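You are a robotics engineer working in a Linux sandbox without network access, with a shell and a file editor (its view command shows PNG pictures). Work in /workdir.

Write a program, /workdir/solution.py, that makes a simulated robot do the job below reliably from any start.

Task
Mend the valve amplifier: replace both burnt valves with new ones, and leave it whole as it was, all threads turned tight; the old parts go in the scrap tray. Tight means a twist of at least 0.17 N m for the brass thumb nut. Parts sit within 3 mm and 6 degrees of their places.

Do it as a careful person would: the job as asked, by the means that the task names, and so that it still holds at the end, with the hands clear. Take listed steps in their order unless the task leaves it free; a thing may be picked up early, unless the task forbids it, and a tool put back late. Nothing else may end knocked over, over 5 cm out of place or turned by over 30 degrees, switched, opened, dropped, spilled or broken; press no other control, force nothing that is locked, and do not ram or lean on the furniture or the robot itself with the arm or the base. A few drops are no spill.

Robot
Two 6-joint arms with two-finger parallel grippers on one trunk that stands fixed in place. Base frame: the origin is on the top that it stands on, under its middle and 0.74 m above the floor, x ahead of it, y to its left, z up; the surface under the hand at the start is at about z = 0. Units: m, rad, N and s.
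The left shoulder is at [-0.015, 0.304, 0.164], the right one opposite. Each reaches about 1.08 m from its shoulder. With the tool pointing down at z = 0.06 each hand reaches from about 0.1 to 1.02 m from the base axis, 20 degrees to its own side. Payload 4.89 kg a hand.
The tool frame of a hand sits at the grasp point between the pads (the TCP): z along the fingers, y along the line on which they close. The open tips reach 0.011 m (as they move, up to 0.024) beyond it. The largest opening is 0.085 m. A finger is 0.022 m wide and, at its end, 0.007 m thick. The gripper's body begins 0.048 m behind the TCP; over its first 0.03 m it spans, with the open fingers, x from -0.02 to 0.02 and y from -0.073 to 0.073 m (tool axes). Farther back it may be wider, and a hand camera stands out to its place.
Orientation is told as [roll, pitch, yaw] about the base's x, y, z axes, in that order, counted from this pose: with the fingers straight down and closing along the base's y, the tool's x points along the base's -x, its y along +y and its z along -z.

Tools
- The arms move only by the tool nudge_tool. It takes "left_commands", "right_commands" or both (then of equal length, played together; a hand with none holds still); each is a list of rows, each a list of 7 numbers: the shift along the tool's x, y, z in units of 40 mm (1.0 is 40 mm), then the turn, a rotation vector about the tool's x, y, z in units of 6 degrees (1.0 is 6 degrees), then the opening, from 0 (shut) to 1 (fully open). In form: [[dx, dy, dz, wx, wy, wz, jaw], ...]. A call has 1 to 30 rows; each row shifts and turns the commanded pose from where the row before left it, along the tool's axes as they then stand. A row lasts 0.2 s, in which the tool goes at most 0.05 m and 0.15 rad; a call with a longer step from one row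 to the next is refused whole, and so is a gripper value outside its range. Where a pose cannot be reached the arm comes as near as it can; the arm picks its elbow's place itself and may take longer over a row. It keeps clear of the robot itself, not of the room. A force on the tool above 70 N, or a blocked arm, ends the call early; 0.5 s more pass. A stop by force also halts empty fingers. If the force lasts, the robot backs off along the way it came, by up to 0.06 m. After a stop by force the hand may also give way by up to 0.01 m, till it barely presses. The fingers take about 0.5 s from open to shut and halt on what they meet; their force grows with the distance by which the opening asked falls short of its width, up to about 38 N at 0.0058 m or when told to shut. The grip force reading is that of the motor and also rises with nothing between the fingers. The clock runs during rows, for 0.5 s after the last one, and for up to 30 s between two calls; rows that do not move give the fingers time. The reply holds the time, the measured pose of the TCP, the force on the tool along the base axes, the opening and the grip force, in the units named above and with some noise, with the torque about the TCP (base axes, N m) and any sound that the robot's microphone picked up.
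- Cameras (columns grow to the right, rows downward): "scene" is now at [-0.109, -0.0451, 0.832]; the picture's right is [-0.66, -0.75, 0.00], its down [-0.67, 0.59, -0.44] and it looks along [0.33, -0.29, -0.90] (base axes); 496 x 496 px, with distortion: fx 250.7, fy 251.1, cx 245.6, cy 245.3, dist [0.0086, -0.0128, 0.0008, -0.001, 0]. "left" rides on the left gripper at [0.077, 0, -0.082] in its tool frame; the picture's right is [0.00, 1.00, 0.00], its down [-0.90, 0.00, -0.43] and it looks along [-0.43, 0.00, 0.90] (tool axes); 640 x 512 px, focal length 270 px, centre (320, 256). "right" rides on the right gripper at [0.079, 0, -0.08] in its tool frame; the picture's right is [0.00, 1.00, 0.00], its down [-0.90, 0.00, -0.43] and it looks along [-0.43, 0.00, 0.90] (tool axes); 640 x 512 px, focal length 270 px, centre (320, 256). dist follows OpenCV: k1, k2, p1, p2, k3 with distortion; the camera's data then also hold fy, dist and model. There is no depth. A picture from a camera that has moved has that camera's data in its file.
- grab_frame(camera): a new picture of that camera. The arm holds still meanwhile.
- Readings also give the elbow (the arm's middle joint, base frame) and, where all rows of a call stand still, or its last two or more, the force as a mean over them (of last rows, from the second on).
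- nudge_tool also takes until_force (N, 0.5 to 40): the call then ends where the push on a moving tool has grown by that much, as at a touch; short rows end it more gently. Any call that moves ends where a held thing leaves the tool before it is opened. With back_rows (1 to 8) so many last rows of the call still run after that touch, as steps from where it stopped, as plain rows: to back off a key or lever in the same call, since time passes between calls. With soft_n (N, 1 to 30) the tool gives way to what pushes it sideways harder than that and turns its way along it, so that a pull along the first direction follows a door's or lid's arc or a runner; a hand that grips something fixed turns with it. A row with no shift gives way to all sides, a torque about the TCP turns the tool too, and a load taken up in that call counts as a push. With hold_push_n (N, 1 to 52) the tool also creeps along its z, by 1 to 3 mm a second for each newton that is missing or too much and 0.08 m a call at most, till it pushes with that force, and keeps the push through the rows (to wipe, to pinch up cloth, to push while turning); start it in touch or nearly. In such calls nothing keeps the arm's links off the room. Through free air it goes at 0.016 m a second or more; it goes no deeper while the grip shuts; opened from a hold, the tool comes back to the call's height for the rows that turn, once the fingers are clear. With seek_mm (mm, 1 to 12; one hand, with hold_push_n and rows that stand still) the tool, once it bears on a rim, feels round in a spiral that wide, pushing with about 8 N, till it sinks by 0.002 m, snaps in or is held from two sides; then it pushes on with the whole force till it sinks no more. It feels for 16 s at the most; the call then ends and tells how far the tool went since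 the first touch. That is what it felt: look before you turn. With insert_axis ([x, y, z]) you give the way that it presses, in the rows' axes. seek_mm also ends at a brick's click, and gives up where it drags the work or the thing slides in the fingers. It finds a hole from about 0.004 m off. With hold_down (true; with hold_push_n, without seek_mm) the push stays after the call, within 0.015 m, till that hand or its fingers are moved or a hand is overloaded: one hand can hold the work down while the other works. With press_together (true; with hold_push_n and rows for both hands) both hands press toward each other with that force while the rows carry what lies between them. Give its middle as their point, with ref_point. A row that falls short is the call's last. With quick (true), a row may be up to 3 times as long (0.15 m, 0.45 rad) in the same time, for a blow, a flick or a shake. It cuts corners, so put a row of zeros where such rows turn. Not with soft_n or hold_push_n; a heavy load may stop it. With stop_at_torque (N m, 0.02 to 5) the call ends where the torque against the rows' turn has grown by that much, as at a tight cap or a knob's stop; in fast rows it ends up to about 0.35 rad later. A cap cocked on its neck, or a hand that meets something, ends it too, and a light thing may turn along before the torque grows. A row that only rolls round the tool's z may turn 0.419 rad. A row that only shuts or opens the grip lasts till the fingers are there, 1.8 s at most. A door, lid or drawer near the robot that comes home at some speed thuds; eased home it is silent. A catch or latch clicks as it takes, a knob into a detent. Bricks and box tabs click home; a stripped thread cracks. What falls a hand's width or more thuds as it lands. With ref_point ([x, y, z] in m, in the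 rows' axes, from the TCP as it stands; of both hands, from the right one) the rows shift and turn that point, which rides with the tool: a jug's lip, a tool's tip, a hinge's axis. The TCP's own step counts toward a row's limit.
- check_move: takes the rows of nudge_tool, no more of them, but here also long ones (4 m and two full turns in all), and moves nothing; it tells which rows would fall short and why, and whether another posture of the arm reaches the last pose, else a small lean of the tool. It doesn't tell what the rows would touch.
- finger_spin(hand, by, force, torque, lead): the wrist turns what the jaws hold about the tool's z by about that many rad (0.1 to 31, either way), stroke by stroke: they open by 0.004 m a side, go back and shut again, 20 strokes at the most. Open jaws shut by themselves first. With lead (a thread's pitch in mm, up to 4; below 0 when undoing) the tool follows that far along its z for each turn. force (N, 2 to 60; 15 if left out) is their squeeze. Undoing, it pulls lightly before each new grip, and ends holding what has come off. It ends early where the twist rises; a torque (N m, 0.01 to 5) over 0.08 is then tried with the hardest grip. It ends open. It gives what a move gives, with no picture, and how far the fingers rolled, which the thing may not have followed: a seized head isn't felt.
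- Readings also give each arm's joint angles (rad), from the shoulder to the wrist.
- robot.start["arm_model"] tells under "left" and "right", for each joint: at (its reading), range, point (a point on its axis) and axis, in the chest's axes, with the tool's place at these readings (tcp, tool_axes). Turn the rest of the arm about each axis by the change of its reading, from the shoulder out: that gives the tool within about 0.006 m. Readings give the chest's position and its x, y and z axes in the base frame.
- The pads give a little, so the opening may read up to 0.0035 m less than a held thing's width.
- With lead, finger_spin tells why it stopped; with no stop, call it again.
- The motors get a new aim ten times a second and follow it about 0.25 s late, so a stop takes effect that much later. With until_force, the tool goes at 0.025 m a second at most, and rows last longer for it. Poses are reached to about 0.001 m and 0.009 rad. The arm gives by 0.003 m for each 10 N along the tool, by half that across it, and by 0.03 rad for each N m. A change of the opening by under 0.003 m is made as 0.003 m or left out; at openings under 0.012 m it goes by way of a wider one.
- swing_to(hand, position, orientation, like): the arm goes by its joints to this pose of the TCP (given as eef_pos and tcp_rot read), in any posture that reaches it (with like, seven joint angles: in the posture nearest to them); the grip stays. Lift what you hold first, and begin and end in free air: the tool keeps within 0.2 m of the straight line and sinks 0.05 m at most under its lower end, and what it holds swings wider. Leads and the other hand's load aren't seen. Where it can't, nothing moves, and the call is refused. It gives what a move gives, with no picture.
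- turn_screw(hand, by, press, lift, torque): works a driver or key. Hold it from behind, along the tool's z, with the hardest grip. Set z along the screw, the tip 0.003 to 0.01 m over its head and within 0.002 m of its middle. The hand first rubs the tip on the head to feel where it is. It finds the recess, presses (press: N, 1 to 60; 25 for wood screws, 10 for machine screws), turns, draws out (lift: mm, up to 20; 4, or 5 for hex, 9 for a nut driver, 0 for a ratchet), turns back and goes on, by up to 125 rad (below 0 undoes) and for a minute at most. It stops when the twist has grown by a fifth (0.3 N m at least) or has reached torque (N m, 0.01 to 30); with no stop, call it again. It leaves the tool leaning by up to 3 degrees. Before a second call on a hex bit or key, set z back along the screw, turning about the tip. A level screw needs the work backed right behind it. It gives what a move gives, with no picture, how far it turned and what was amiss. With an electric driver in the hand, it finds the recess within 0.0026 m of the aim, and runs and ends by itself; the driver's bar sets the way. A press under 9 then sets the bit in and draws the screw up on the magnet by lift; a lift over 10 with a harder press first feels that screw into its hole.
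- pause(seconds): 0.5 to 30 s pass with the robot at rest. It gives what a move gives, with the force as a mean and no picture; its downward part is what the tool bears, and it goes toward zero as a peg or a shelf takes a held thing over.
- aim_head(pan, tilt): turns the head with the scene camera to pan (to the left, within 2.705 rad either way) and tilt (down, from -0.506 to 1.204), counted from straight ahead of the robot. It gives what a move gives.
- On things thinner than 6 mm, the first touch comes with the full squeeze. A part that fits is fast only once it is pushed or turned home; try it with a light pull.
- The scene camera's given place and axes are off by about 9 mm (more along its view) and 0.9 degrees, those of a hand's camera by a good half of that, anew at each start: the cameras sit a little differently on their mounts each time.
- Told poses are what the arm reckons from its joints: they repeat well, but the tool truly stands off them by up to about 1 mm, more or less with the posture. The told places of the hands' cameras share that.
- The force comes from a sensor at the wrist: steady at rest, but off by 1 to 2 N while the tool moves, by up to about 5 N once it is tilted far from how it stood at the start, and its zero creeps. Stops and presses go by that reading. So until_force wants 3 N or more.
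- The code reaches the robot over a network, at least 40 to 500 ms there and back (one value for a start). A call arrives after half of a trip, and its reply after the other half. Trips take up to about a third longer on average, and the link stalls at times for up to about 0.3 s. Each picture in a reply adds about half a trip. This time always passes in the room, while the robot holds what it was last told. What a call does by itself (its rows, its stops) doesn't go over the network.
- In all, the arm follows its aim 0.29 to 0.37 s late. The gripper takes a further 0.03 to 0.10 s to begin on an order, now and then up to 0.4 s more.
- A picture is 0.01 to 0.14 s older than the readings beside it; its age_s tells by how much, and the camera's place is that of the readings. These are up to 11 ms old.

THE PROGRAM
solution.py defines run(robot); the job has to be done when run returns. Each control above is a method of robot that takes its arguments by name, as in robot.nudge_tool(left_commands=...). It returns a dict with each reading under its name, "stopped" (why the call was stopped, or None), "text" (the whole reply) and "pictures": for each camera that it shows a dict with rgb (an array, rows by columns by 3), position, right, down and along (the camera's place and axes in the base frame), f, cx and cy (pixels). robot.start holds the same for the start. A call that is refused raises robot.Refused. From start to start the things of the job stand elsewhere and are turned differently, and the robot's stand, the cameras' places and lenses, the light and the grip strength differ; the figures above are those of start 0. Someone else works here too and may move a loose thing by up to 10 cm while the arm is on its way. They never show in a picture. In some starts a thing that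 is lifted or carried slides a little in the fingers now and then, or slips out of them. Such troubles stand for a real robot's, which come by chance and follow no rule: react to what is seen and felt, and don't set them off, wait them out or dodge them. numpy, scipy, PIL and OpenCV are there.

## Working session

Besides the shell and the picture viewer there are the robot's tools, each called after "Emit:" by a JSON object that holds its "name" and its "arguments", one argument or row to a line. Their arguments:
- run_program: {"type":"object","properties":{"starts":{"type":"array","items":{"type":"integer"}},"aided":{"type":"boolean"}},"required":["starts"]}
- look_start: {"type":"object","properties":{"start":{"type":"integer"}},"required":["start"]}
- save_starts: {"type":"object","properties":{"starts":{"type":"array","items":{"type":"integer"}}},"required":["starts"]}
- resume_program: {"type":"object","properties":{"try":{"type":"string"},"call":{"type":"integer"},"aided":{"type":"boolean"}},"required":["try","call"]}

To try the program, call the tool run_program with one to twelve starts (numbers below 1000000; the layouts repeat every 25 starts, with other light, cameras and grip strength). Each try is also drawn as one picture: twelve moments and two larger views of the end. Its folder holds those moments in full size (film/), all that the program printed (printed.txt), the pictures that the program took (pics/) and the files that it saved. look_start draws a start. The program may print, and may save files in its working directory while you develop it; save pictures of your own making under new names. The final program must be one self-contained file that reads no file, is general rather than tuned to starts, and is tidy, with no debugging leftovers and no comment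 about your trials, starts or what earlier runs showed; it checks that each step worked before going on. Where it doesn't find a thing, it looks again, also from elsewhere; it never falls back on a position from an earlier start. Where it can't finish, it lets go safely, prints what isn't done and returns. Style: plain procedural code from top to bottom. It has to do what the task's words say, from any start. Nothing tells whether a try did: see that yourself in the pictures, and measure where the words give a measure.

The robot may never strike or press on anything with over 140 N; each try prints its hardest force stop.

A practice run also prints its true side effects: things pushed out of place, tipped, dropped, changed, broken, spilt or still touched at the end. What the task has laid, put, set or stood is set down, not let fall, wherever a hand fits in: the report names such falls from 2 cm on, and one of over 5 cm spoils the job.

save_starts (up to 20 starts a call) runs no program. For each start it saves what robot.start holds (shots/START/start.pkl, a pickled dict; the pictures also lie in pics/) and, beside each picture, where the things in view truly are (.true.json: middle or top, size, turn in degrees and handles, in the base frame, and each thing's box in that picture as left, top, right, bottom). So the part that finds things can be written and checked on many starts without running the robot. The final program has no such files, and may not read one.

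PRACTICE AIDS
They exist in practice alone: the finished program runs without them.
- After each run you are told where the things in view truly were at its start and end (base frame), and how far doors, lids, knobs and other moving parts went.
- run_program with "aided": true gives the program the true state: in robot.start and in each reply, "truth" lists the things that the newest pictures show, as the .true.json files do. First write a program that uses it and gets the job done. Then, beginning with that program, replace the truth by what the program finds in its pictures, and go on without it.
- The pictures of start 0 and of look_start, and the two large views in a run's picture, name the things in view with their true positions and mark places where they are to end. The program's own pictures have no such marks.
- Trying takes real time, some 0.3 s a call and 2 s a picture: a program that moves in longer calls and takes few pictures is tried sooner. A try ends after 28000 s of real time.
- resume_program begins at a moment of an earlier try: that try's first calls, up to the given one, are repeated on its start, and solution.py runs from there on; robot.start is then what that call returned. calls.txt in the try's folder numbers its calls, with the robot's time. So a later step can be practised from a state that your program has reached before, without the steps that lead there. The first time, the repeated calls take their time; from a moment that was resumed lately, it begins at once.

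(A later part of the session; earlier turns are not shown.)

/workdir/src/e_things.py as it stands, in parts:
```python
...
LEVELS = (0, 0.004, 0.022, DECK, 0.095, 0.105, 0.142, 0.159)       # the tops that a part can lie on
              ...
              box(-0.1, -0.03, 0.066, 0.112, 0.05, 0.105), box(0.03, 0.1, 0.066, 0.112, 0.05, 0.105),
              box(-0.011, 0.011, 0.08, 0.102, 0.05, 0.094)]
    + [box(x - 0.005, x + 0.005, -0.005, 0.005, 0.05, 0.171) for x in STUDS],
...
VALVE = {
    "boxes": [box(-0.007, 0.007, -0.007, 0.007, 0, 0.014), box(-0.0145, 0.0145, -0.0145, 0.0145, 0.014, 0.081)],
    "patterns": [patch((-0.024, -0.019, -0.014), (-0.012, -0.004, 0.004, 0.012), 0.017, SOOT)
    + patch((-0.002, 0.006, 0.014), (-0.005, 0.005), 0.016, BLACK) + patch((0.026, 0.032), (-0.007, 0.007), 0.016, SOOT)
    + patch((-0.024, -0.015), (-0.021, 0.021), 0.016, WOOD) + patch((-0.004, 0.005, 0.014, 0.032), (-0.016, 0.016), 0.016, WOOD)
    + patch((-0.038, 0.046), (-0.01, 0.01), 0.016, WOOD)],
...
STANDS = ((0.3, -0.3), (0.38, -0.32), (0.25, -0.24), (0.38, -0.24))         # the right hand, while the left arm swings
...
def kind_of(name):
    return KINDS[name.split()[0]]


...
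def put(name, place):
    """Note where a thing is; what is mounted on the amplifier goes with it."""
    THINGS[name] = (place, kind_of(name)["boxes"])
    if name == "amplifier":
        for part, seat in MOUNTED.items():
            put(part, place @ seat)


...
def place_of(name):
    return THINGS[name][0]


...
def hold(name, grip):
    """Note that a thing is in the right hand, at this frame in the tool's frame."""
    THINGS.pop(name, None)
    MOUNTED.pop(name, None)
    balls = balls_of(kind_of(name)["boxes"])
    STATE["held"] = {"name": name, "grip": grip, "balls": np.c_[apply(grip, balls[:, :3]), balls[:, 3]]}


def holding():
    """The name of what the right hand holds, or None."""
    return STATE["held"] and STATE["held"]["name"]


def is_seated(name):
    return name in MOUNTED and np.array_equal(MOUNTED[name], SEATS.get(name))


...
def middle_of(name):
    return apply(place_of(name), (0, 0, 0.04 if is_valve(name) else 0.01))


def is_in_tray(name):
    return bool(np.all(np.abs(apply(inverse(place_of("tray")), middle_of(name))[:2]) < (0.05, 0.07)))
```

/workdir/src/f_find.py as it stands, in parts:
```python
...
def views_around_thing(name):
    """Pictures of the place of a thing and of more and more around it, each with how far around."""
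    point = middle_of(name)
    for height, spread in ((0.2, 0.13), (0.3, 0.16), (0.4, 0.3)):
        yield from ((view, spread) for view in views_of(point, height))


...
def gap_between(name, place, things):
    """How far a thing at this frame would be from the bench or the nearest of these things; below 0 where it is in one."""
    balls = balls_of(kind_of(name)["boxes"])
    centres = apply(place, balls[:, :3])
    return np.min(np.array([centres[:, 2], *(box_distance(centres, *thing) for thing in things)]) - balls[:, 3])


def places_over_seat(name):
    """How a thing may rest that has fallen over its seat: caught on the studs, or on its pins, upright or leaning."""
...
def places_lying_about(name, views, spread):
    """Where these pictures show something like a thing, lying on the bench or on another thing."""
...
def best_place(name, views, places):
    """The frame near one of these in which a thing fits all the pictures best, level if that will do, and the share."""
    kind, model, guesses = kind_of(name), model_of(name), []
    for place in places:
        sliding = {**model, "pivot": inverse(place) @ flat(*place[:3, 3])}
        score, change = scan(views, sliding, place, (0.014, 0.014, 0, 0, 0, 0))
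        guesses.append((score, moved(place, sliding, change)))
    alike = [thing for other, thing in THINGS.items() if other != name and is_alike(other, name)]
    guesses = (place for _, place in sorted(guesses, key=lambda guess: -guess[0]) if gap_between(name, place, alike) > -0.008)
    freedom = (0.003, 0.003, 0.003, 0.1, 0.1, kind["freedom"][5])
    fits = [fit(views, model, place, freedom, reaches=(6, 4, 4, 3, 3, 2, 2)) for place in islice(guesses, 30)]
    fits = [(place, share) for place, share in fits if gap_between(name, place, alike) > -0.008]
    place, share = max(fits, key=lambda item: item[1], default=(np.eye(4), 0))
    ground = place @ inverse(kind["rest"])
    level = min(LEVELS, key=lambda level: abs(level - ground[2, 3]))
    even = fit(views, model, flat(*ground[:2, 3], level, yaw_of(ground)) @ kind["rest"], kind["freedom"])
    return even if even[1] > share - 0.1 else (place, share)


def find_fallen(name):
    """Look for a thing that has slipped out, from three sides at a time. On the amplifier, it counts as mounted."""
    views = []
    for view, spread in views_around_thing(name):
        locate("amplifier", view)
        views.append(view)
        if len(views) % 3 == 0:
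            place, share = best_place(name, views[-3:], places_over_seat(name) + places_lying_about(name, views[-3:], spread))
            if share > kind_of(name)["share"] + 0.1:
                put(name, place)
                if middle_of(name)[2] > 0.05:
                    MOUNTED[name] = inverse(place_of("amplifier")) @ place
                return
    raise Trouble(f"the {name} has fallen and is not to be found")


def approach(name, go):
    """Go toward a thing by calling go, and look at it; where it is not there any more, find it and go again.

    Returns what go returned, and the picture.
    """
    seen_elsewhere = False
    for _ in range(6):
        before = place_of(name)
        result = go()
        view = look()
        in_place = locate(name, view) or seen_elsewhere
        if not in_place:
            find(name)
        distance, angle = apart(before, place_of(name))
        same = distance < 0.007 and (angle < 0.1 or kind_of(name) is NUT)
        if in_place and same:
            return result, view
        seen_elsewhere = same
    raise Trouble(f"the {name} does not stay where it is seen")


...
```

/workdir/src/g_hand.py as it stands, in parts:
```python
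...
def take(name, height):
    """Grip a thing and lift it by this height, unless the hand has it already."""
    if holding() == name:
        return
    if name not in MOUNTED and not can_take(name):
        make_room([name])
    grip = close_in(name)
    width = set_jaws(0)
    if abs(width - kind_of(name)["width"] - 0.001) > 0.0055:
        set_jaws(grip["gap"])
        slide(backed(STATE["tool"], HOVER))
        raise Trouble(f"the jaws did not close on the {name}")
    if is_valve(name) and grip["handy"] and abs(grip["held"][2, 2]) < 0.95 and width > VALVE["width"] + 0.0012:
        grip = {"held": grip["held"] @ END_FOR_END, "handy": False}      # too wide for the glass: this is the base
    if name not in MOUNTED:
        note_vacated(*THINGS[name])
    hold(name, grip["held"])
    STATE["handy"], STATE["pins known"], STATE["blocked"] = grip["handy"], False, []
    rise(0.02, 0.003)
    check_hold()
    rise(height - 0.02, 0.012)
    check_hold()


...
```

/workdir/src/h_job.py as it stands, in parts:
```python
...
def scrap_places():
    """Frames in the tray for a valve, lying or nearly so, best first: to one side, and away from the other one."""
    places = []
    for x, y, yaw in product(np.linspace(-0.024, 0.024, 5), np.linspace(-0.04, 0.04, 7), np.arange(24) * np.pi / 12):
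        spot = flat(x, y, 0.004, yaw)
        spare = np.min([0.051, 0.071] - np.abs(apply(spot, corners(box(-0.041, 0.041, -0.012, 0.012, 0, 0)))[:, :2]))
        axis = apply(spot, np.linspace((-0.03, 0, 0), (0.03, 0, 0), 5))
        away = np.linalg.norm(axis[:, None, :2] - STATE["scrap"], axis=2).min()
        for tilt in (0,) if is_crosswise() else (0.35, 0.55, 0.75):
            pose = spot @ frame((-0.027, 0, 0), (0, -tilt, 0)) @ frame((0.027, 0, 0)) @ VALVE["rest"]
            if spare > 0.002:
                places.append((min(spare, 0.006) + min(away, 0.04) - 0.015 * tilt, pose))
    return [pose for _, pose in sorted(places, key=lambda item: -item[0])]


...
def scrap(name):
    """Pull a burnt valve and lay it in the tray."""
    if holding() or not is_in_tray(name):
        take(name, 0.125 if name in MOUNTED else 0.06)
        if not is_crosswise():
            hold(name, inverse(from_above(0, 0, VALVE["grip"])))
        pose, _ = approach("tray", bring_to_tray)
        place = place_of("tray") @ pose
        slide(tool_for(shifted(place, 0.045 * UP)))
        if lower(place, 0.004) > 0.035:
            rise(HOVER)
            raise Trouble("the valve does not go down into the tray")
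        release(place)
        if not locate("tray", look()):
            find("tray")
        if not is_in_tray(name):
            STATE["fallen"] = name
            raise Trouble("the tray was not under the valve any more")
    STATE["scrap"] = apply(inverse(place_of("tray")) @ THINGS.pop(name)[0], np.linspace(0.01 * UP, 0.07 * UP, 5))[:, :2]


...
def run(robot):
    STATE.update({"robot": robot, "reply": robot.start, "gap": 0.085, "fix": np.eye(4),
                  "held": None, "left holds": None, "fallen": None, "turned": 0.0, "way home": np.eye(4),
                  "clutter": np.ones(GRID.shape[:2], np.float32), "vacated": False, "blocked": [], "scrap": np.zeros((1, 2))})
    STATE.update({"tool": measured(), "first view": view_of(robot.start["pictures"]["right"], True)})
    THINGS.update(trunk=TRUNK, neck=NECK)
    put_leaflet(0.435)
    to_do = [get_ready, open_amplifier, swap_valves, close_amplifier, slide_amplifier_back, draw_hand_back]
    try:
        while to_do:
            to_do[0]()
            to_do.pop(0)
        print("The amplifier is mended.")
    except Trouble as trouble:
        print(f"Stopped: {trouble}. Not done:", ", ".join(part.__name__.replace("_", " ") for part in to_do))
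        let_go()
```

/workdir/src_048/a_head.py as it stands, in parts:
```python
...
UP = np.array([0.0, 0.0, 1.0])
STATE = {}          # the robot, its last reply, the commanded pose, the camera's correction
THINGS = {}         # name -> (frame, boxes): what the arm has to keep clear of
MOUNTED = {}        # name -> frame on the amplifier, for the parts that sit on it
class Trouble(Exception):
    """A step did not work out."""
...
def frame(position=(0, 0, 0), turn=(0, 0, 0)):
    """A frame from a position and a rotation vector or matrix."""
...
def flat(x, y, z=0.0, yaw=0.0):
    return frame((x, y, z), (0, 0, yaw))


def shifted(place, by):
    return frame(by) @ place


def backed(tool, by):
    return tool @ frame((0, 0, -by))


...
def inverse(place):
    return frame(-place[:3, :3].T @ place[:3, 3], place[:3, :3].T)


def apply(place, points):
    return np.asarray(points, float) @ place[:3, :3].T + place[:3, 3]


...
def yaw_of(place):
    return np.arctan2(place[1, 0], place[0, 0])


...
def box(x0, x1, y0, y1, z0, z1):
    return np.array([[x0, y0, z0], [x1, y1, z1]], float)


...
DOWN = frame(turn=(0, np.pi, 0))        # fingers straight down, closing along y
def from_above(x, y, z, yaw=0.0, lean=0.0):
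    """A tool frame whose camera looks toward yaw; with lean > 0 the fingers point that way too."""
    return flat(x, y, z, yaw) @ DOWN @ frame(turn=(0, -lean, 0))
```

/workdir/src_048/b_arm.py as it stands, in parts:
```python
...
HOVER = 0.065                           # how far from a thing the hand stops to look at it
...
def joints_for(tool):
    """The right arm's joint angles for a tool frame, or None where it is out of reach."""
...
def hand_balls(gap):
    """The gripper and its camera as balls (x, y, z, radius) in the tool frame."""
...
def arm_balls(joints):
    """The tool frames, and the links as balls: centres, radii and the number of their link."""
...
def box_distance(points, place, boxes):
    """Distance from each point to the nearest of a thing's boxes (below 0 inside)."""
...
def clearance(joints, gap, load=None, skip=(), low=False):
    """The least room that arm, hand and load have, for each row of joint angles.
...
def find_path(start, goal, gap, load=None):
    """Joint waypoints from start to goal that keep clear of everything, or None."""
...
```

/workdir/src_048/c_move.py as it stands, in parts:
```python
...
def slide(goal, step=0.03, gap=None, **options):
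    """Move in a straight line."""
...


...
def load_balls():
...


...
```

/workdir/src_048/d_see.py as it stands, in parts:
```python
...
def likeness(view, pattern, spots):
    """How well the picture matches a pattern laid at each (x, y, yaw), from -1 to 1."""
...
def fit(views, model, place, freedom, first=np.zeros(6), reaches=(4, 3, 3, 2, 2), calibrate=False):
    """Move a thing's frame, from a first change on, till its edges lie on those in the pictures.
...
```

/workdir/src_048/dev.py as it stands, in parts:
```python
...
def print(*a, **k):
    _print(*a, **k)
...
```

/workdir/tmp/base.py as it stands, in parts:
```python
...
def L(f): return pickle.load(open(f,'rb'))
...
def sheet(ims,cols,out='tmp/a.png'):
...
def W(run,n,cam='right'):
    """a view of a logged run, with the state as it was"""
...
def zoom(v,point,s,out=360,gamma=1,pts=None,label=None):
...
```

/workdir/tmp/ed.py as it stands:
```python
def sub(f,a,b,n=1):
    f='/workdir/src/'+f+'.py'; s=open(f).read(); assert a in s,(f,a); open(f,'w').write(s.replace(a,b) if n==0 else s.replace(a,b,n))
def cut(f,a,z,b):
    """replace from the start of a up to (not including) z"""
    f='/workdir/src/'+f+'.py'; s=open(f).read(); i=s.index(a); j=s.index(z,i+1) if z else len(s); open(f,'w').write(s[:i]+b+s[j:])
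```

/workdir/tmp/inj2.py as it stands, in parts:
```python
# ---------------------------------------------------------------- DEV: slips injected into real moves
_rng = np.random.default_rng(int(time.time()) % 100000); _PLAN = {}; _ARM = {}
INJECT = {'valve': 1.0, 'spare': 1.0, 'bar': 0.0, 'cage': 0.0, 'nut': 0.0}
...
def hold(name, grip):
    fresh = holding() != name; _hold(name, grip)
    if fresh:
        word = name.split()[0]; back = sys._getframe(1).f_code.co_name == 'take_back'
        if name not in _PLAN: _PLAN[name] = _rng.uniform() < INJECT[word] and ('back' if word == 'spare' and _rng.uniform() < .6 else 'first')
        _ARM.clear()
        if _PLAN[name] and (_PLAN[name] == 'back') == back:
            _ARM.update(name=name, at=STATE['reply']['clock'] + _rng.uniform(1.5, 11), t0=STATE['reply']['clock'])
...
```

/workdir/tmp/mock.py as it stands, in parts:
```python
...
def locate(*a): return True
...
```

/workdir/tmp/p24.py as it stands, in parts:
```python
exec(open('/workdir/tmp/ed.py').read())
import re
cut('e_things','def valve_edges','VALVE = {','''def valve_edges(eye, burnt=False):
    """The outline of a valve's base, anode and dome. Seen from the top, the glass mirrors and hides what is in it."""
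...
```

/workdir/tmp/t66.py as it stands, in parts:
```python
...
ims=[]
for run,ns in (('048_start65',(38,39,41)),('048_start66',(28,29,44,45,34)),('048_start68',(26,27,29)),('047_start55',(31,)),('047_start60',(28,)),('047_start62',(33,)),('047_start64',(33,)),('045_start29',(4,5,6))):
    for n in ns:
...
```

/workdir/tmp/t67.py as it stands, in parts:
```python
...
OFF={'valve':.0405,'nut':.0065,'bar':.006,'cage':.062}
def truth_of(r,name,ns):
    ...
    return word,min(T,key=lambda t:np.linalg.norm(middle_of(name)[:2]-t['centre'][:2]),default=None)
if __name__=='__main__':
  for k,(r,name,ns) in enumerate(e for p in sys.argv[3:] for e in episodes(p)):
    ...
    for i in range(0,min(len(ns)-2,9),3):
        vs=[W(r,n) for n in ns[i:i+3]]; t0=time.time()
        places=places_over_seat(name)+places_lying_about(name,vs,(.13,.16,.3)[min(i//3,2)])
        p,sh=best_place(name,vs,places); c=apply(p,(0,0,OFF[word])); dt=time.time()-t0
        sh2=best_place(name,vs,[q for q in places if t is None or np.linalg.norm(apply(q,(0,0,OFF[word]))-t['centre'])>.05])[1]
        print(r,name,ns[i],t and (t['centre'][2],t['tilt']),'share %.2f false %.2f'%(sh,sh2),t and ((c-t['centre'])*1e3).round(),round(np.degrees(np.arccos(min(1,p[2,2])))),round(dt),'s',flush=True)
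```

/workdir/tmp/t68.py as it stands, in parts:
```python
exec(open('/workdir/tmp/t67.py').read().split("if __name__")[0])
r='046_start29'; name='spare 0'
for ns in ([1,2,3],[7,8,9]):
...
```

```bash
cd /workdir && cat > tmp/p25.py <<'E'
exec(open('/workdir/tmp/ed.py').read())
sub('e_things','''              box(-0.011, 0.011, 0.08, 0.102, 0.05, 0.094)]''','''              box(-0.011, 0.011, 0.08, 0.102, 0.05, 0.094), box(-0.059, 0.059, -0.015, 0.015, 0.05, 0.069)]''')
sub('f_find','''    level = min(LEVELS, key=lambda level: abs(level - ground[2, 3]))
    even = fit(views, model, flat(*ground[:2, 3], level, yaw_of(ground)) @ kind["rest"], kind["freedom"])
    return even if even[1] > share - 0.1 else (place, share)
''','''    even = min((flat(*ground[:2, 3], level, yaw_of(ground)) @ kind["rest"] for level in LEVELS),
               key=lambda even: abs(even[2, 3] - place[2, 3]) + 1.5 * abs(gap_between(name, even, model["others"]) - 0.001))
    even, even_share = fit(views, model, even, kind["freedom"])
    return (even, max(share, even_share)) if even_share > share - 0.2 else (place, share)


def has_its_colours(name, views, place):
    """How like a thing the pictures look at this frame, taking the second best of them."""
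    kind = kind_of(name)
    patterns = [np.c_[apply(place @ inverse(kind["rest"]), rows[:, :3]), rows[:, 3:]] for rows in map(np.array, kind["patterns"])]
    return sorted(max(likeness(view, pattern, np.zeros((1, 3)))[0] for pattern in patterns) for view in views)[-2]
''')
E
python3 tmp/p25.py; python3 - <<'E'
s=open('/workdir/tmp/t67.py').read()
s=s.replace("sh2=best_place(name,vs,[q for q in places if t is None or np.linalg.norm(apply(q,(0,0,OFF[word]))-t['centre'])>.05])[1]","p2,sh2=best_place(name,vs,[q for q in places if t is None or np.linalg.norm(apply(q,(0,0,OFF[word]))-t['centre'])>.05])")
s=s.replace("'share %.2f false %.2f'%(sh,sh2)","'share %.2f/%.2f false %.2f/%.2f'%(sh,has_its_colours(name,vs,p),sh2,has_its_colours(name,vs,p2))")
s=s.replace("vs=[W(r,n) for n in ns[i:i+3]]; t0","vs=[W(r,n) for n in ns[i:i+3]]; put('amplifier',place_of('amplifier')); t0")
open('/workdir/tmp/t67.py','w').write(s)
E
rm -rf runs/042_start29; (OMP_NUM_THREADS=1 python3 tmp/t67.py 0 2 '03[5-9]*29' '04[0-8]*' > tmp/o1.txt 2>&1 &  OMP_NUM_THREADS=1 python3 tmp/t67.py 1 2 '03[5-9]*29' '04[0-8]*' > tmp/o2.txt 2>&1; wait); sort tmp/o1.txt tmp/o2.txt | cut -c5-
```

```text
start29 valve 0 2 (0.111, 0) share 0.80/0.10 false 0.47/0.25 [-1.  0. -1.] 0 19 s
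start29 valve 0 2 (0.11, 2) share 0.79/0.19 false 0.48/0.16 [-1. -1.  0.] 2 19 s
start29 valve 0 2 (0.111, 18) share 0.83/0.11 false 0.47/-0.09 [-1.  0.  0.] 18 21 s
start29 valve 0 2 (0.111, 12) share 0.83/0.11 false 0.48/0.00 [-1. -0.  1.] 12 22 s
start29 spare 0 1 (0.111, 1) share 0.77/0.27 false 0.48/0.42 [-1. -0.  0.] 1 11 s
start29 spare 0 1 (0.099, 53) share 0.78/0.61 false 0.45/0.37 [-3. -1.  0.] 46 12 s
start29 bar 1 (0.006, 0) share 0.99/0.88 false 0.47/-0.08 [-1. -0.  0.] 0 6 s
start30 nut 1 1 (0.102, 180) share 0.95/0.79 false 0.50/0.26 [ 1. -0. -0.] 0 5 s
start30 nut 1 1 (0.102, 180) share 0.94/0.78 false 0.52/0.20 [ 1. -0. -0.] 0 5 s
start30 nut 1 7 (0.007, 0) share 0.97/0.92 false 0.47/0.30 [-0. -0. -1.] 0 5 s
start29 valve 0 2 (0.015, 93) share 0.74/0.73 false 0.54/0.15 [-0.  0.  4.] 93 20 s
start29 spare 0 1 (0.07, 92) share 0.87/0.47 false 0.52/-0.19 [-3.  1.  1.] 93 13 s
start29 spare 0 7 (0.07, 92) share 0.76/0.75 false 0.60/0.44 [-2. -0.  1.] 93 9 s
start60 bar 43 (0.006, 0) share 0.98/0.88 false 0.67/0.29 [-0. -1.  0.] 0 7 s
start62 nut 0 20 (0.007, 180) share 0.99/0.80 false 0.76/0.29 [ 1.  0. -1.] 0 5 s
start62 nut 0 63 (0.007, 0) share 1.00/0.85 false 0.75/0.26 [ 1.  0. -1.] 0 5 s
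start64 nut 0 18 (0.007, 0) share 1.00/0.95 false 0.53/0.49 [-0.  0. -1.] 0 5 s
start64 nut 1 58 (0.007, 180) share 1.00/0.92 false 0.70/0.46 [-1.  1. -1.] 0 5 s
start64 nut 1 71 (0.007, 0) share 1.00/0.96 false 0.72/0.86 [-0.  1. -1.] 0 5 s
start65 valve 0 38 (0.015, 93) share 0.72/0.84 false 0.45/0.19 [ 2. -2.  4.] 93 15 s
start65 valve 0 41 (0.015, 93) share 0.76/0.84 false 0.50/0.29 [ 2. -2.  4.] 93 19 s
start65 valve 0 44 (0.015, 93) share 0.80/0.84 false 0.67/0.79 [ 1. -2.  4.] 93 35 s
start66 spare 0 56 (0.015, 92) share 0.60/0.69 false 0.60/0.69 [482. 193.   1.] 93 11 s
start66 spare 0 59 (0.015, 92) share 0.61/0.74 false 0.61/0.74 [484. 218.   1.] 93 13 s
start66 spare 0 62 (0.015, 92) share 0.65/0.75 false 0.65/0.75 [481. 216.   1.] 93 21 s
start66 valve 0 28 (0.015, 93) share 0.75/0.82 false 0.44/-0.01 [1. 1. 5.] 93 16 s
start66 valve 0 31 (0.015, 93) share 0.78/0.82 false 0.51/0.38 [1. 0. 1.] 93 20 s
start66 valve 2 44 (0.019, 92) share 0.90/0.86 false 0.87/0.81 [-1.  2.  1.] 93 16 s
start68 valve 0 26 (0.019, 93) share 0.77/0.83 false 0.48/0.18 [ 1. -1.  1.] 93 16 s
start68 valve 0 29 (0.019, 93) share 0.79/0.86 false 0.45/0.35 [ 1. -1.  1.] 93 17 s
start68 valve 0 32 (0.019, 93) share 0.82/0.84 false 0.53/0.33 [ 1. -1.  1.] 93 29 s
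```

```bash
cd /workdir && python3 - <<'E'
exec(open('/workdir/tmp/ed.py').read())
sub('f_find','''abs(even[2, 3] - place[2, 3]) + 1.5 * abs(gap_between(name, even, model["others"]) - 0.001))''','''abs(even[2, 3] - place[2, 3]) + 2.5 * abs(gap_between(name, even, model["others"])))''')
E
cat > tmp/t69.py <<'E'
exec(open('/workdir/tmp/t67.py').read().split("if __name__")[0])
for r,old,ns in (('048_start65','valve 0',[38,39,40]),('048_start66','valve 0',[28,29,30]),('048_start68','valve 0',[26,27,28]),('048_start66','valve 2',[44,45,46]),('045_start29','valve 0',[2,3,4]),('046_start29','spare 0',[1,2,3]))[int(sys.argv[1])::2]:
    vs=[W(r,n) for n in ns]; word,t=truth_of(r,old,ns); print([round(gap_between(old,flat(.2,.2,l)@VALVE['rest'],[]),4) for l in (0,.004)])
    name='spare 7' if old[0]=='v' else 'valve 7'; put(name,THINGS.pop(old)[0])
    p,sh=best_place(name,vs,places_lying_about(name,vs,.13)); print(r,name,round(sh,2),round(has_its_colours(name,vs,p),2),((apply(p,(0,0,.0405))-t['centre'])*1e3).round())
E
(OMP_NUM_THREADS=1 python3 tmp/t69.py 0 > tmp/o1.txt 2>&1 &  OMP_NUM_THREADS=1 python3 tmp/t69.py 1 > tmp/o2.txt 2>&1; wait); sort -u tmp/o1.txt tmp/o2.txt
```

```text
045_start29 spare 7 0.69 0.46 [0. 1. 1.]
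046_start29 valve 7 0.52 0.33 [-66. -68.   0.]
048_start65 spare 7 0.45 0.27 [15. -2.  1.]
048_start66 spare 7 0.51 0.18 [14.  0.  1.]
048_start66 spare 7 0.63 0.3 [ 132. -215.   -3.]
048_start68 spare 7 0.5 0.19 [ 51. 124.  -4.]
[np.float64(-0.0001), np.float64(0.0039)]
```

```bash
cd /workdir && cat > tmp/p26.py <<'E'
exec(open('/workdir/tmp/ed.py').read())
cut('f_find','def has_its_colours','def approach','''def note_scrapped(views):
    """Note where the valves lie that are in the tray already, so that they are not taken for another one."""
    for name in STATE["scrapped"]:
        put(name, place_of("tray"))
        put(name, best_place(name, views, filter(is_in_tray, places_lying_about(name, views, 0.065)))[0])


def find_fallen(name):
    """Look for a thing that has slipped out, from three sides at a time. On the amplifier, it counts as mounted."""
    views = []
    for view, spread in views_around_thing(name):
        locate("amplifier", view)
        locate("tray", view, 0.11)
        views.append(view)
        if len(views) == 3:
            note_scrapped(views)
            place, share = best_place(name, views, places_over_seat(name) + places_lying_about(name, views, spread))
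            views = []
            for other in STATE["scrapped"]:
                del THINGS[other]
            if share > kind_of(name)["share"] + 0.19:
                put(name, place)
                if middle_of(name)[2] > 0.05 and box_distance(middle_of(name), *THINGS["amplifier"]) < 0.07:
                    MOUNTED[name] = inverse(place_of("amplifier")) @ place
                return
    raise Trouble(f"the {name} has fallen and is not to be found")


''')
cut('e_things','def is_in_tray',None,'''def is_in_tray(valve):
    """Whether a valve at this frame has its middle in the tray."""
    return bool(np.all(np.abs(apply(inverse(place_of("tray")) @ valve, 0.04 * UP)[:2]) < (0.05, 0.07)))


''')
sub('h_job','''if holding() or not is_in_tray(name):''','''if holding() or not is_in_tray(place_of(name)):''')
sub('h_job','''        if not is_in_tray(name):''','''        if not is_in_tray(place):''')
sub('h_job','''    STATE["scrap"] = apply(inverse(place_of("tray")) @ THINGS.pop(name)[0], np.linspace(0.01 * UP, 0.07 * UP, 5))[:, :2]
''','''    STATE["scrapped"][name] = inverse(place_of("tray")) @ THINGS.pop(name)[0]
''')
sub('h_job','''    places = []
    for x, y, yaw in product(np.linspace(-0.024''','''    places = []
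    taken = [apply(other, np.linspace(0.01 * UP, 0.07 * UP, 5)) for other in STATE["scrapped"].values()] or [np.zeros((1, 3))]
    for x, y, yaw in product(np.linspace(-0.024''')
sub('h_job','''axis[:, None, :2] - STATE["scrap"], axis=2)''','''axis[:, None, :2] - np.vstack(taken)[:, :2], axis=2)''')
sub('h_job','''"scrap": np.zeros((1, 2))})''','''"scrapped": {}})''')
sub('g_hand','''        slide(backed(STATE["tool"], HOVER))
        raise Trouble(f"the jaws did not close on the {name}")''','''        slide(backed(STATE["tool"], HOVER))
        STATE["fallen"] = None if is_seated(name) else name
        raise Trouble(f"the jaws did not close on the {name}")''')
sub('f_find','''    views = []
    for view, spread in views_around_thing(name):
        locate("amplifier", view)''','''    MOUNTED.pop(name, None)
    views = []
    for view, spread in views_around_thing(name):
        locate("amplifier", view)''')
E
python3 tmp/p26.py; sed -i 's/np.random.default_rng(int(time.time()) % 100000)/np.random.default_rng()/' tmp/inj2.py; grep -n '"scrap"\|STATE\[.scrap.\]' src/*.py tmp/mock.py; tail -c 300 src/e_things.py; ./build.sh src/dev.py tmp/inj2.py; OMP_NUM_THREADS=1 timeout 300 python3 tmp/mock.py 7 13 2>&1 | tail -8
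```

```text
95


def middle_of(name):
    return apply(place_of(name), (0, 0, 0.04 if is_valve(name) else 0.01))


def is_in_tray(valve):
    """Whether a valve at this frame has its middle in the tray."""
    return bool(np.all(np.abs(apply(inverse(place_of("tray")) @ valve, 0.04 * UP)[:2]) < (0.05, 0.07)))


2211 solution.py
13
  can take [False, False]
  dragged [0.03 0.12] 0 [True, True]
  grip spare 0 AWKWARD 0.043 room 0.0031
  slow plug_in ('spare 0', 'valve 0') 8
  grip spare 1 AWKWARD 0.043 room 0.0132
The amplifier is mended.
  end home [0. 0.] 510 sim s 44 looks 54 cpu
```

```bash
cd /workdir && sed -i "s/_rng.uniform() < .6 else/_rng.uniform() < .15 else/" tmp/inj2.py && ./build.sh src/dev.py tmp/inj2.py
```

```text
2211 solution.py
```

Emit:
{"name": "run_program", "arguments": {
  "starts": [69,71,72],
  "aided": true
}}

```text
start 69: the program ran to its end; ended at 1292 s after 375 calls; force stops 0; side effects: none; picture: runs/049_start69/film.png
truly, at the start (base frame, m): valve amplifier middle [0.307, -0.334, 0.086], turned -57.0 degrees; valve cage middle [0.283, -0.349, 0.117], turned -57.0 degrees; valve middle [0.169, -0.587, 0.015], turned -81.0 degrees; valve middle [0.259, -0.595, 0.015], turned -132.0 degrees; brass thumb nut middle [0.241, -0.283, 0.165], turned -57.0 degrees; brass thumb nut middle [0.325, -0.415, 0.165], turned -57.0 degrees; scrap tray top [0.395, -0.071, 0.004], turned -102.0 degrees; amplifier leaflet middle [0.585, -0.275, 0.233], turned -90.0 degrees; valve holder middle [0.296, -0.53, 0.011], turned -90.0 degrees; scrap tray middle [0.395, -0.071, 0.016], turned -102.0 degrees; tape machine knob middle [0.421, 0.085, 0.009], turned -90.0 degrees; empty gold reel middle [0.468, 0.198, 0.013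], turned -90.0 degrees; reel platter middle [0.361, 0.115, 0.006], turned -90.0 degrees
truly, at the end (base frame, m): valve amplifier middle [0.311, -0.322, 0.086], turned -59.0 degrees; valve retainer bar middle [0.289, 0.052, 0.006], turned -180.0 degrees; valve cage middle [0.171, -0.099, 0.062], turned 75.0 degrees; valve middle [0.169, -0.587, 0.015], turned -81.0 degrees; valve middle [0.287, -0.337, 0.099], turned -59.0 degrees; valve middle [0.261, -0.6, 0.015], turned -136.0 degrees; brass thumb nut middle [0.23, -0.169, 0.007], turned -136.0 degrees; brass thumb nut middle [0.4, -0.468, 0.007], turned 77.0 degrees; burnt valve middle [0.353, -0.075, 0.019], turned -169.0 degrees; burnt valve middle [0.418, -0.089, 0.019], turned 47.0 degrees; scrap tray top [0.394, -0.073, 0.004], turned -101.0 degrees; valve holder middle [0.296, -0.53, 0.011], turned -90.0 degrees; white mini plug middle [0.321, -0.645, 0.006], turned 90.0 degrees; white mini plug middle [0.321, -0.685, 0.006], turned 90.0 degrees; blue mini plug middle [0.321, -0.725, 0.006], turned 90.0 degrees; white synth lead middle [0.439, -0.665, 0.002]
set_aside: the bar has slipped out of the fingers
  v33 bar true [-325  178    6] tilt 0 err [-1  0  0] tilt 0
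INJECT valve 0 first dt 1.6 at amp [-44   0 173]
scrap: the valve 0 has slipped out of the fingers
  v42 valve 0 true [-43   0 109] tilt 1 err [-1  0  1] tilt 1
INJECT valve 2 first dt 8.4 at amp [-77 179 163]
scrap: a move through the air fell short (the held thing left the tool (injected))
  v49 valve 2 true [ -6 150  15] tilt 93 err [ 0 -1  1] tilt 93
INJECT spare 0 first dt 1.8 at amp [ 216 -153   70]
plug_in: the spare 0 has slipped out of the fingers
  v60 spare 0 true [ 216 -163   15] tilt 93 err [ 0 -1  1] tilt 93
plug_in: the right hand cannot make way
plug_in: the right hand cannot make way
plug_in: the right hand cannot make way
plug_in: the right hand cannot make way
plug_in: the right hand cannot make way
Stopped: plug_in failed again and again. Not done: swap valves, close amplifier, slide amplifier back, draw hand back

start 71: the program ran to its end; ended at 862 s after 244 calls; force stops 0; side effects: amp burnt was dropped, not set down; picture: runs/049_start71/film.png
truly, at the start (base frame, m): valve amplifier middle [0.22, -0.182, 0.086], turned -84.0 degrees; valve cage middle [0.192, -0.185, 0.117], turned -84.0 degrees; valve middle [0.415, -0.285, 0.015], turned 147.0 degrees; valve middle [0.415, -0.506, 0.015], turned -72.0 degrees; brass thumb nut middle [0.185, -0.107, 0.165], turned -84.0 degrees; brass thumb nut middle [0.2, -0.263, 0.165], turned -84.0 degrees; scrap tray top [0.256, 0.077, 0.004], turned -125.0 degrees; amplifier leaflet middle [0.585, -0.175, 0.233], turned -90.0 degrees; scrap tray middle [0.256, 0.077, 0.016], turned -125.0 degrees
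truly, at the end (base frame, m): valve amplifier middle [0.266, -0.149, 0.086], turned -83.0 degrees; valve retainer bar middle [0.12, 0.118, 0.006], turned -105.0 degrees; valve cage middle [0.429, -0.072, 0.062], turned -90.0 degrees; valve middle [0.415, -0.285, 0.015], turned 147.0 degrees; valve middle [0.238, -0.152, 0.099], turned -83.0 degrees; valve middle [0.415, -0.506, 0.015], turned -72.0 degrees; brass thumb nut middle [0.08, -0.153, 0.007], turned -136.0 degrees; brass thumb nut middle [0.13, -0.013, 0.007], turned 14.0 degrees; burnt valve middle [0.209, 0.106, 0.019], turned 150.0 degrees; burnt valve middle [0.27, -0.089, 0.07], turned -170.0 degrees; scrap tray top [0.254, 0.074, 0.004], turned -124.0 degrees; scrap tray middle [0.254, 0.074, 0.016], turned -124.0 degrees; amplifier leaflet middle [0.585, -0.175, 0.233], turned -90.0 degrees; tape machine knob middle [0.301, 0.215, 0.009], turned -90.0 degrees; tape machine knob middle [0.421, 0.185, 0.009], turned -90.0 degrees; reel platter middle [0.361, 0.215, 0.006], turned -90.0 degrees
INJECT valve 0 first dt 8.0 at amp [-252   16  101]
scrap: a move through the air fell short (the held thing left the tool (injected))
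  v38 valve 0 true [-263    1   19] tilt 92 err [-1 -2  1] tilt 93
INJECT valve 2 first dt 6.6 at amp [-92  79 232]
scrap: a move through the air fell short (the held thing left the tool (injected))
  v42 valve 2 true [-60  38  70] tilt 92 err [ 1 -2  1] tilt 93
scrap: the hand cannot get at the valve 2
scrap: the hand cannot get at the valve 2
scrap: the hand cannot get at the valve 2
scrap: the hand cannot get at the valve 2
scrap: the hand cannot get at the valve 2
Stopped: scrap failed again and again. Not done: swap valves, close amplifier, slide amplifier back, draw hand back

start 72: the program ran to its end; ended at 1717 s after 511 calls; force stops 0; side effects: none; picture: runs/049_start72/film.png
truly, at the start (base frame, m): valve amplifier middle [0.237, -0.164, 0.086], turned -55.0 degrees; valve cage middle [0.214, -0.18, 0.117], turned -55.0 degrees; valve middle [0.375, -0.487, 0.015], turned -47.0 degrees; brass thumb nut middle [0.169, -0.116, 0.165], turned -55.0 degrees; brass thumb nut middle [0.259, -0.243, 0.165], turned -55.0 degrees; scrap tray top [0.29, 0.097, 0.004], turned -74.0 degrees; amplifier leaflet middle [0.585, -0.175, 0.233], turned -90.0 degrees; white synth lead middle [0.439, -0.565, 0.002]; blue synth lead middle [0.439, -0.645, 0.002]; white mini plug middle [0.321, -0.545, 0.006], turned 90.0 degrees; white mini plug middle [0.321, -0.585, 0.006], turned 90.0 degrees; valve holder middle [0.384, -0.41, 0.011], turned -82.0 degrees; blue mini plug middle [0.321, -0.625, 0.006], turned 90.0 degrees
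truly, at the end (base frame, m): valve amplifier middle [0.236, -0.164, 0.086], turned -55.0 degrees; valve cage middle [0.213, -0.181, 0.117], turned -55.0 degrees; valve middle [0.238, -0.216, 0.099], turned -55.0 degrees; brass thumb nut middle [0.168, -0.117, 0.165], turned 134.0 degrees; brass thumb nut middle [0.258, -0.244, 0.165], turned -79.0 degrees; burnt valve middle [0.252, 0.086, 0.019], turned -146.0 degrees; burnt valve middle [0.312, 0.094, 0.019], turned -158.0 degrees; scrap tray top [0.29, 0.097, 0.004], turned -74.0 degrees; amplifier leaflet middle [0.585, -0.175, 0.233], turned -90.0 degrees; valve holder middle [0.384, -0.41, 0.011], turned -82.0 degrees
INJECT valve 0 first dt 4.5 at amp [-44  -1 253]
scrap: the valve 0 has slipped out of the fingers
  v28 valve 0 true [-107   30   70] tilt 95 err [ 1 -2  1] tilt 93
INJECT valve 2 first dt 2.1 at amp [ 44   0 173]
scrap: the valve 2 has slipped out of the fingers
  v35 valve 2 true [ 44  -1 109] tilt 2 err [0 0 1] tilt 2
228 plug_in/fetch/take/close_in/reach_in/slide ["right hand out of reach, approached as far as the arm can: row 10 (row 10: the arm would meet the robot's body; short by 0.004 m and 0.0 rad)"]
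238 plug_in/fetch/take/rise/slide ["right hand out of reach, approached as far as the arm can: row 1 (row 1: the arm would meet the robot's body; short by 0.01 m and 0.0 rad)"]
INJECT spare 0 first dt 5.4 at amp [194 -96 338]
plug_in: a move through the air fell short (the held thing left the tool (injected))
  v43 spare 0 true [179 -62  15] tilt 92 err [-1  2  1] tilt 93
INJECT spare 1 first dt 8.0 at amp [157   4 352]
plug_in: a move through the air fell short (the held thing left the tool (injected))
  v53 spare 1 true [183 -37  15] tilt 93 err [-1  0  1] tilt 93
The amplifier is mended.
```

```bash
cd /workdir; n=$(grep -n "PICTURE v060" runs/049_start69/log.txt | cut -d: -f1); sed -n "$n,\$p" runs/049_start69/log.txt | grep -v " fit \|matches\|/look nudge" | cut -c1-230 | head -24; grep "== plug_in" -A12 runs/049_start69/log.txt | grep -v " fit \|matches\|/look nudge" | cut -c1-200
```

```text
346 recover/recover/find_fallen/find_fallen/views_around_thing/views_of/look PICTURE v060
PRINT   v60 spare 0 true [ 216 -163   15] tilt 93 err [ 0 -1  1] tilt 93
348 plug_in/fetch/take/close_in/approach/hover_at/travel nudge_ 30  t=1152.4 r p=[0.128, -0.645, 0.1089] rpy=[0.0, 0.002, -2.736] F=[-0.2, 0.5, -0.3] gap=0.0399  
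349 plug_in/fetch/take/close_in/approach/hover_at/travel nudge_ 10  t=1155.3 r p=[0.2493, -0.5975, 0.092] rpy=[-0.002, 0.002, 2.456] F=[-0.1, 0.4, -0.3] gap=0.0399  
351 plug_in/fetch/take/close_in/approach/look PICTURE v061
352 plug_in/fetch/take/close_in/reach_in/slide nudge_ 1  t=1159.3 r p=[0.2496, -0.5975, 0.0868] rpy=[-0.002, 0.002, 2.447] F=[-0.1, 0.5, 0.2] gap=0.0399  
353 plug_in/fetch/take/close_in/reach_in/slide nudge_ 13 {'until_force': 6} t=1162.9 r p=[0.2496, -0.5976, 0.0253] rpy=[0.005, 0.0, 2.447] F=[-0.3, 0.2, 0.5] gap=0.0399  
354 plug_in/fetch/take/set_jaws nudge_ 1  t=1164.2 r p=[0.2496, -0.5977, 0.0252] rpy=[0.005, 0.002, 2.447] F=[-0.4, 0.0, 0.5] gap=0.0272  
355 plug_in/fetch/take/rise/slide nudge_ 7  t=1166.6 r p=[0.2495, -0.5974, 0.046] rpy=[0.005, 0.002, 2.447] F=[0.3, 0.1, -0.9] gap=0.0272  
356 plug_in/fetch/take/rise/slide nudge_ 4  t=1168.3 r p=[0.2504, -0.5975, 0.0864] rpy=[0.005, 0.002, 2.447] F=[-0.1, 0.8, -1.2] gap=0.0272  
PRINT plug_in: the right hand cannot make way
== RECOVER
357 recover/recover/rise/slide nudge_ 5  t=1187.4 r p=[0.2501, -0.5965, 0.1354] rpy=[0.003, 0.0, 2.447] F=[0.0, 0.8, -0.8] gap=0.0272  
PRINT plug_in: the right hand cannot make way
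== RECOVER
358 recover/recover/rise/slide nudge_ 5  t=1206.6 r p=[0.2502, -0.5969, 0.1858] rpy=[0.005, 0.0, 2.447] F=[0.0, 0.3, -0.5] gap=0.0272  
PRINT plug_in: the right hand cannot make way
== RECOVER
359 recover/recover/rise/slide nudge_ 5  t=1224.8 r p=[0.2501, -0.5967, 0.2356] rpy=[0.005, 0.002, 2.447] F=[0.3, 0.6, -1.5] gap=0.0272  
PRINT plug_in: the right hand cannot make way
== RECOVER
360 recover/recover/rise/slide nudge_ 5  t=1243.0 r p=[0.2504, -0.5965, 0.2862] rpy=[0.005, 0.002, 2.447] F=[-0.1, 0.5, -0.7] gap=0.0272  
PRINT plug_in: the right hand cannot make way
PRINT Stopped: plug_in failed again and again. Not done: swap valves, close amplifier, slide amplifier back, draw hand back
== plug_in ('spare 0', 'valve 0') cpu 121
324 plug_in/fetch/take/close_in/approach/hover_at/travel nudge_ 30  t=1071.0 r p=[0.4301, -0.4403, 0.2015] rpy=[-0.33, -0.122, -0.99] F=[-0.4, -0.1, 0.1] gap=0.0449  
325 plug_in/fetch/take/close_in/approach/hover_at/travel nudge_ 28  t=1077.5 r p=[0.2771, -0.609, 0.0904] rpy=[0.002, -0.305, 2.511] F=[-0.6, 0.0, -0.3] gap=0.0449  
327 plug_in/fetch/take/close_in/approach/look PICTURE v057
```

```bash
cd /workdir && cat > tmp/t70.py <<'E'
exec(open('/workdir/tmp/base.py').read())
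def load(f):
    d=L(f); THINGS.clear(); THINGS.update(d['THINGS']); MOUNTED.clear(); MOUNTED.update(d['MOUNTED']); STATE.update(d['STATE']); STATE.update(d['maps'])
def why(q,gap,load=None):
    tools,arm,r,link=arm_balls(q); hand=hand_balls(gap) if load is None else np.vstack([hand_balls(gap),load]); p=apply(tools[0],hand[:,:3]); out={}
    for n,t in THINGS.items():
        d=box_distance(arm[0],*t)-r; d[link==0]=1; out[n+f' link{link[d.argmin()]}']=d.min(); out[n+' hand']=(box_distance(p,*t)-hand[:,3]).min()
    return sorted((round(float(v),3),k) for k,v in out.items())[:2], round(float(clearance(np.atleast_2d(q),gap,load)[0]),3)
if __name__=='__main__':
  load('runs/049_start69/s351.pkl'); tool=frame([0.2504,-0.5975,0.0864],Rotation.from_euler('xyz',[0.005,0.002,2.447]).as_matrix())@DOWN
  hold('spare 0',inverse(shifted(tool,-.061*UP))@place_of('spare 0')); a=joints_for(tool); print(a,why(a,.027,load_balls()))
  for x,y in STANDS:
    b=joints_for(from_above(x,y,.36)); print(b,why(b,.027,load_balls()),find_path(a,b,.027,load_balls()) is not None)
  b=joints_for(from_above(.3,-.3,.36)); u=joints_for(shifted(tool,.28*UP))
  for q in np.linspace(u,b,12): print(q,why(q,.027,load_balls()))
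E
python3 tmp/t70.py
```

```text
[-1.2878 -0.5221  2.6415  2.1239  1.5738  2.5484] ([(0.006, 'valve 1 link1'), (0.022, 'amplifier link1')], 0.019)
[-0.0592 -0.624   1.955   1.331   1.5708 -0.0592] ([(0.032, 'cage link1'), (0.074, 'amplifier link1')], 0.065) False
[-0.1083 -0.44    1.8739  1.4339  1.5708 -0.1083] ([(0.032, 'cage link1'), (0.07, 'amplifier link1')], 0.063) False
[ 0.2209 -0.6428  1.9614  1.3186  1.5708  0.2209] ([(0.058, 'cage link1'), (0.104, 'amplifier link1')], 0.071) False
[ 0.1388 -0.3561  1.8255  1.4694  1.5708  0.1388] ([(0.047, 'cage link1'), (0.095, 'amplifier link1')], 0.072) False
[-1.2878 -0.6446  1.9463  1.3061  1.5738  2.5484] ([(0.006, 'valve 1 link1'), (0.022, 'amplifier link1')], 0.019)
[-1.1761 -0.6427  1.9471  1.3084  1.5735  2.3113] ([(0.004, 'valve 1 link1'), (0.012, 'amplifier link1')], 0.011)
[-1.0644 -0.6408  1.9478  1.3107  1.5733  2.0743] ([(0.005, 'valve 1 link1'), (0.014, 'amplifier link1')], 0.016)
[-0.9528 -0.639   1.9486  1.3129  1.573   1.8372] ([(0.006, 'valve 1 link1'), (0.01, 'amplifier link1')], 0.018)
[-0.8411 -0.6371  1.9494  1.3152  1.5727  1.6001] ([(0.01, 'amplifier link1'), (0.014, 'valve 1 link1')], 0.03)
[-0.7294 -0.6352  1.9502  1.3175  1.5724  1.3631] ([(0.014, 'amplifier link1'), (0.026, 'valve 1 link1')], 0.038)
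[-0.6177 -0.6333  1.951   1.3197  1.5722  1.126 ] ([(0.013, 'amplifier link1'), (0.035, 'cage link1')], 0.038)
[-0.506  -0.6315  1.9518  1.322   1.5719  0.889 ] ([(0.019, 'amplifier link1'), (0.032, 'cage link1')], 0.054)
[-0.3943 -0.6296  1.9526  1.3242  1.5716  0.6519] ([(0.031, 'cage link1'), (0.034, 'amplifier link1')], 0.061)
[-0.2826 -0.6277  1.9534  1.3265  1.5713  0.4149] ([(0.03, 'cage link1'), (0.053, 'amplifier link1')], 0.06)
[-0.1709 -0.6258  1.9542  1.3288  1.5711  0.1778] ([(0.032, 'cage link1'), (0.064, 'amplifier link1')], 0.061)
[-0.0592 -0.624   1.955   1.331   1.5708 -0.0592] ([(0.032, 'cage link1'), (0.074, 'amplifier link1')], 0.065)
```

```bash
cd /workdir && cat > tmp/t71.py <<'E'
exec(open('/workdir/tmp/t70.py').read().split("if __name__")[0])
ims=[]
for run,ns in (('049_start71',(40,41,42)),('049_start72',(26,27,28))):
    for n in ns:
        v=W(run,n); t=[t for t in v['truth'] if t['name']=='burnt valve' and .06<t['centre'][2]<.08][0]
        ims.append(zoom(v,t['centre'],100,300))
sheet(ims,6)
E
python3 tmp/t71.py
```

```text
(no output)
```

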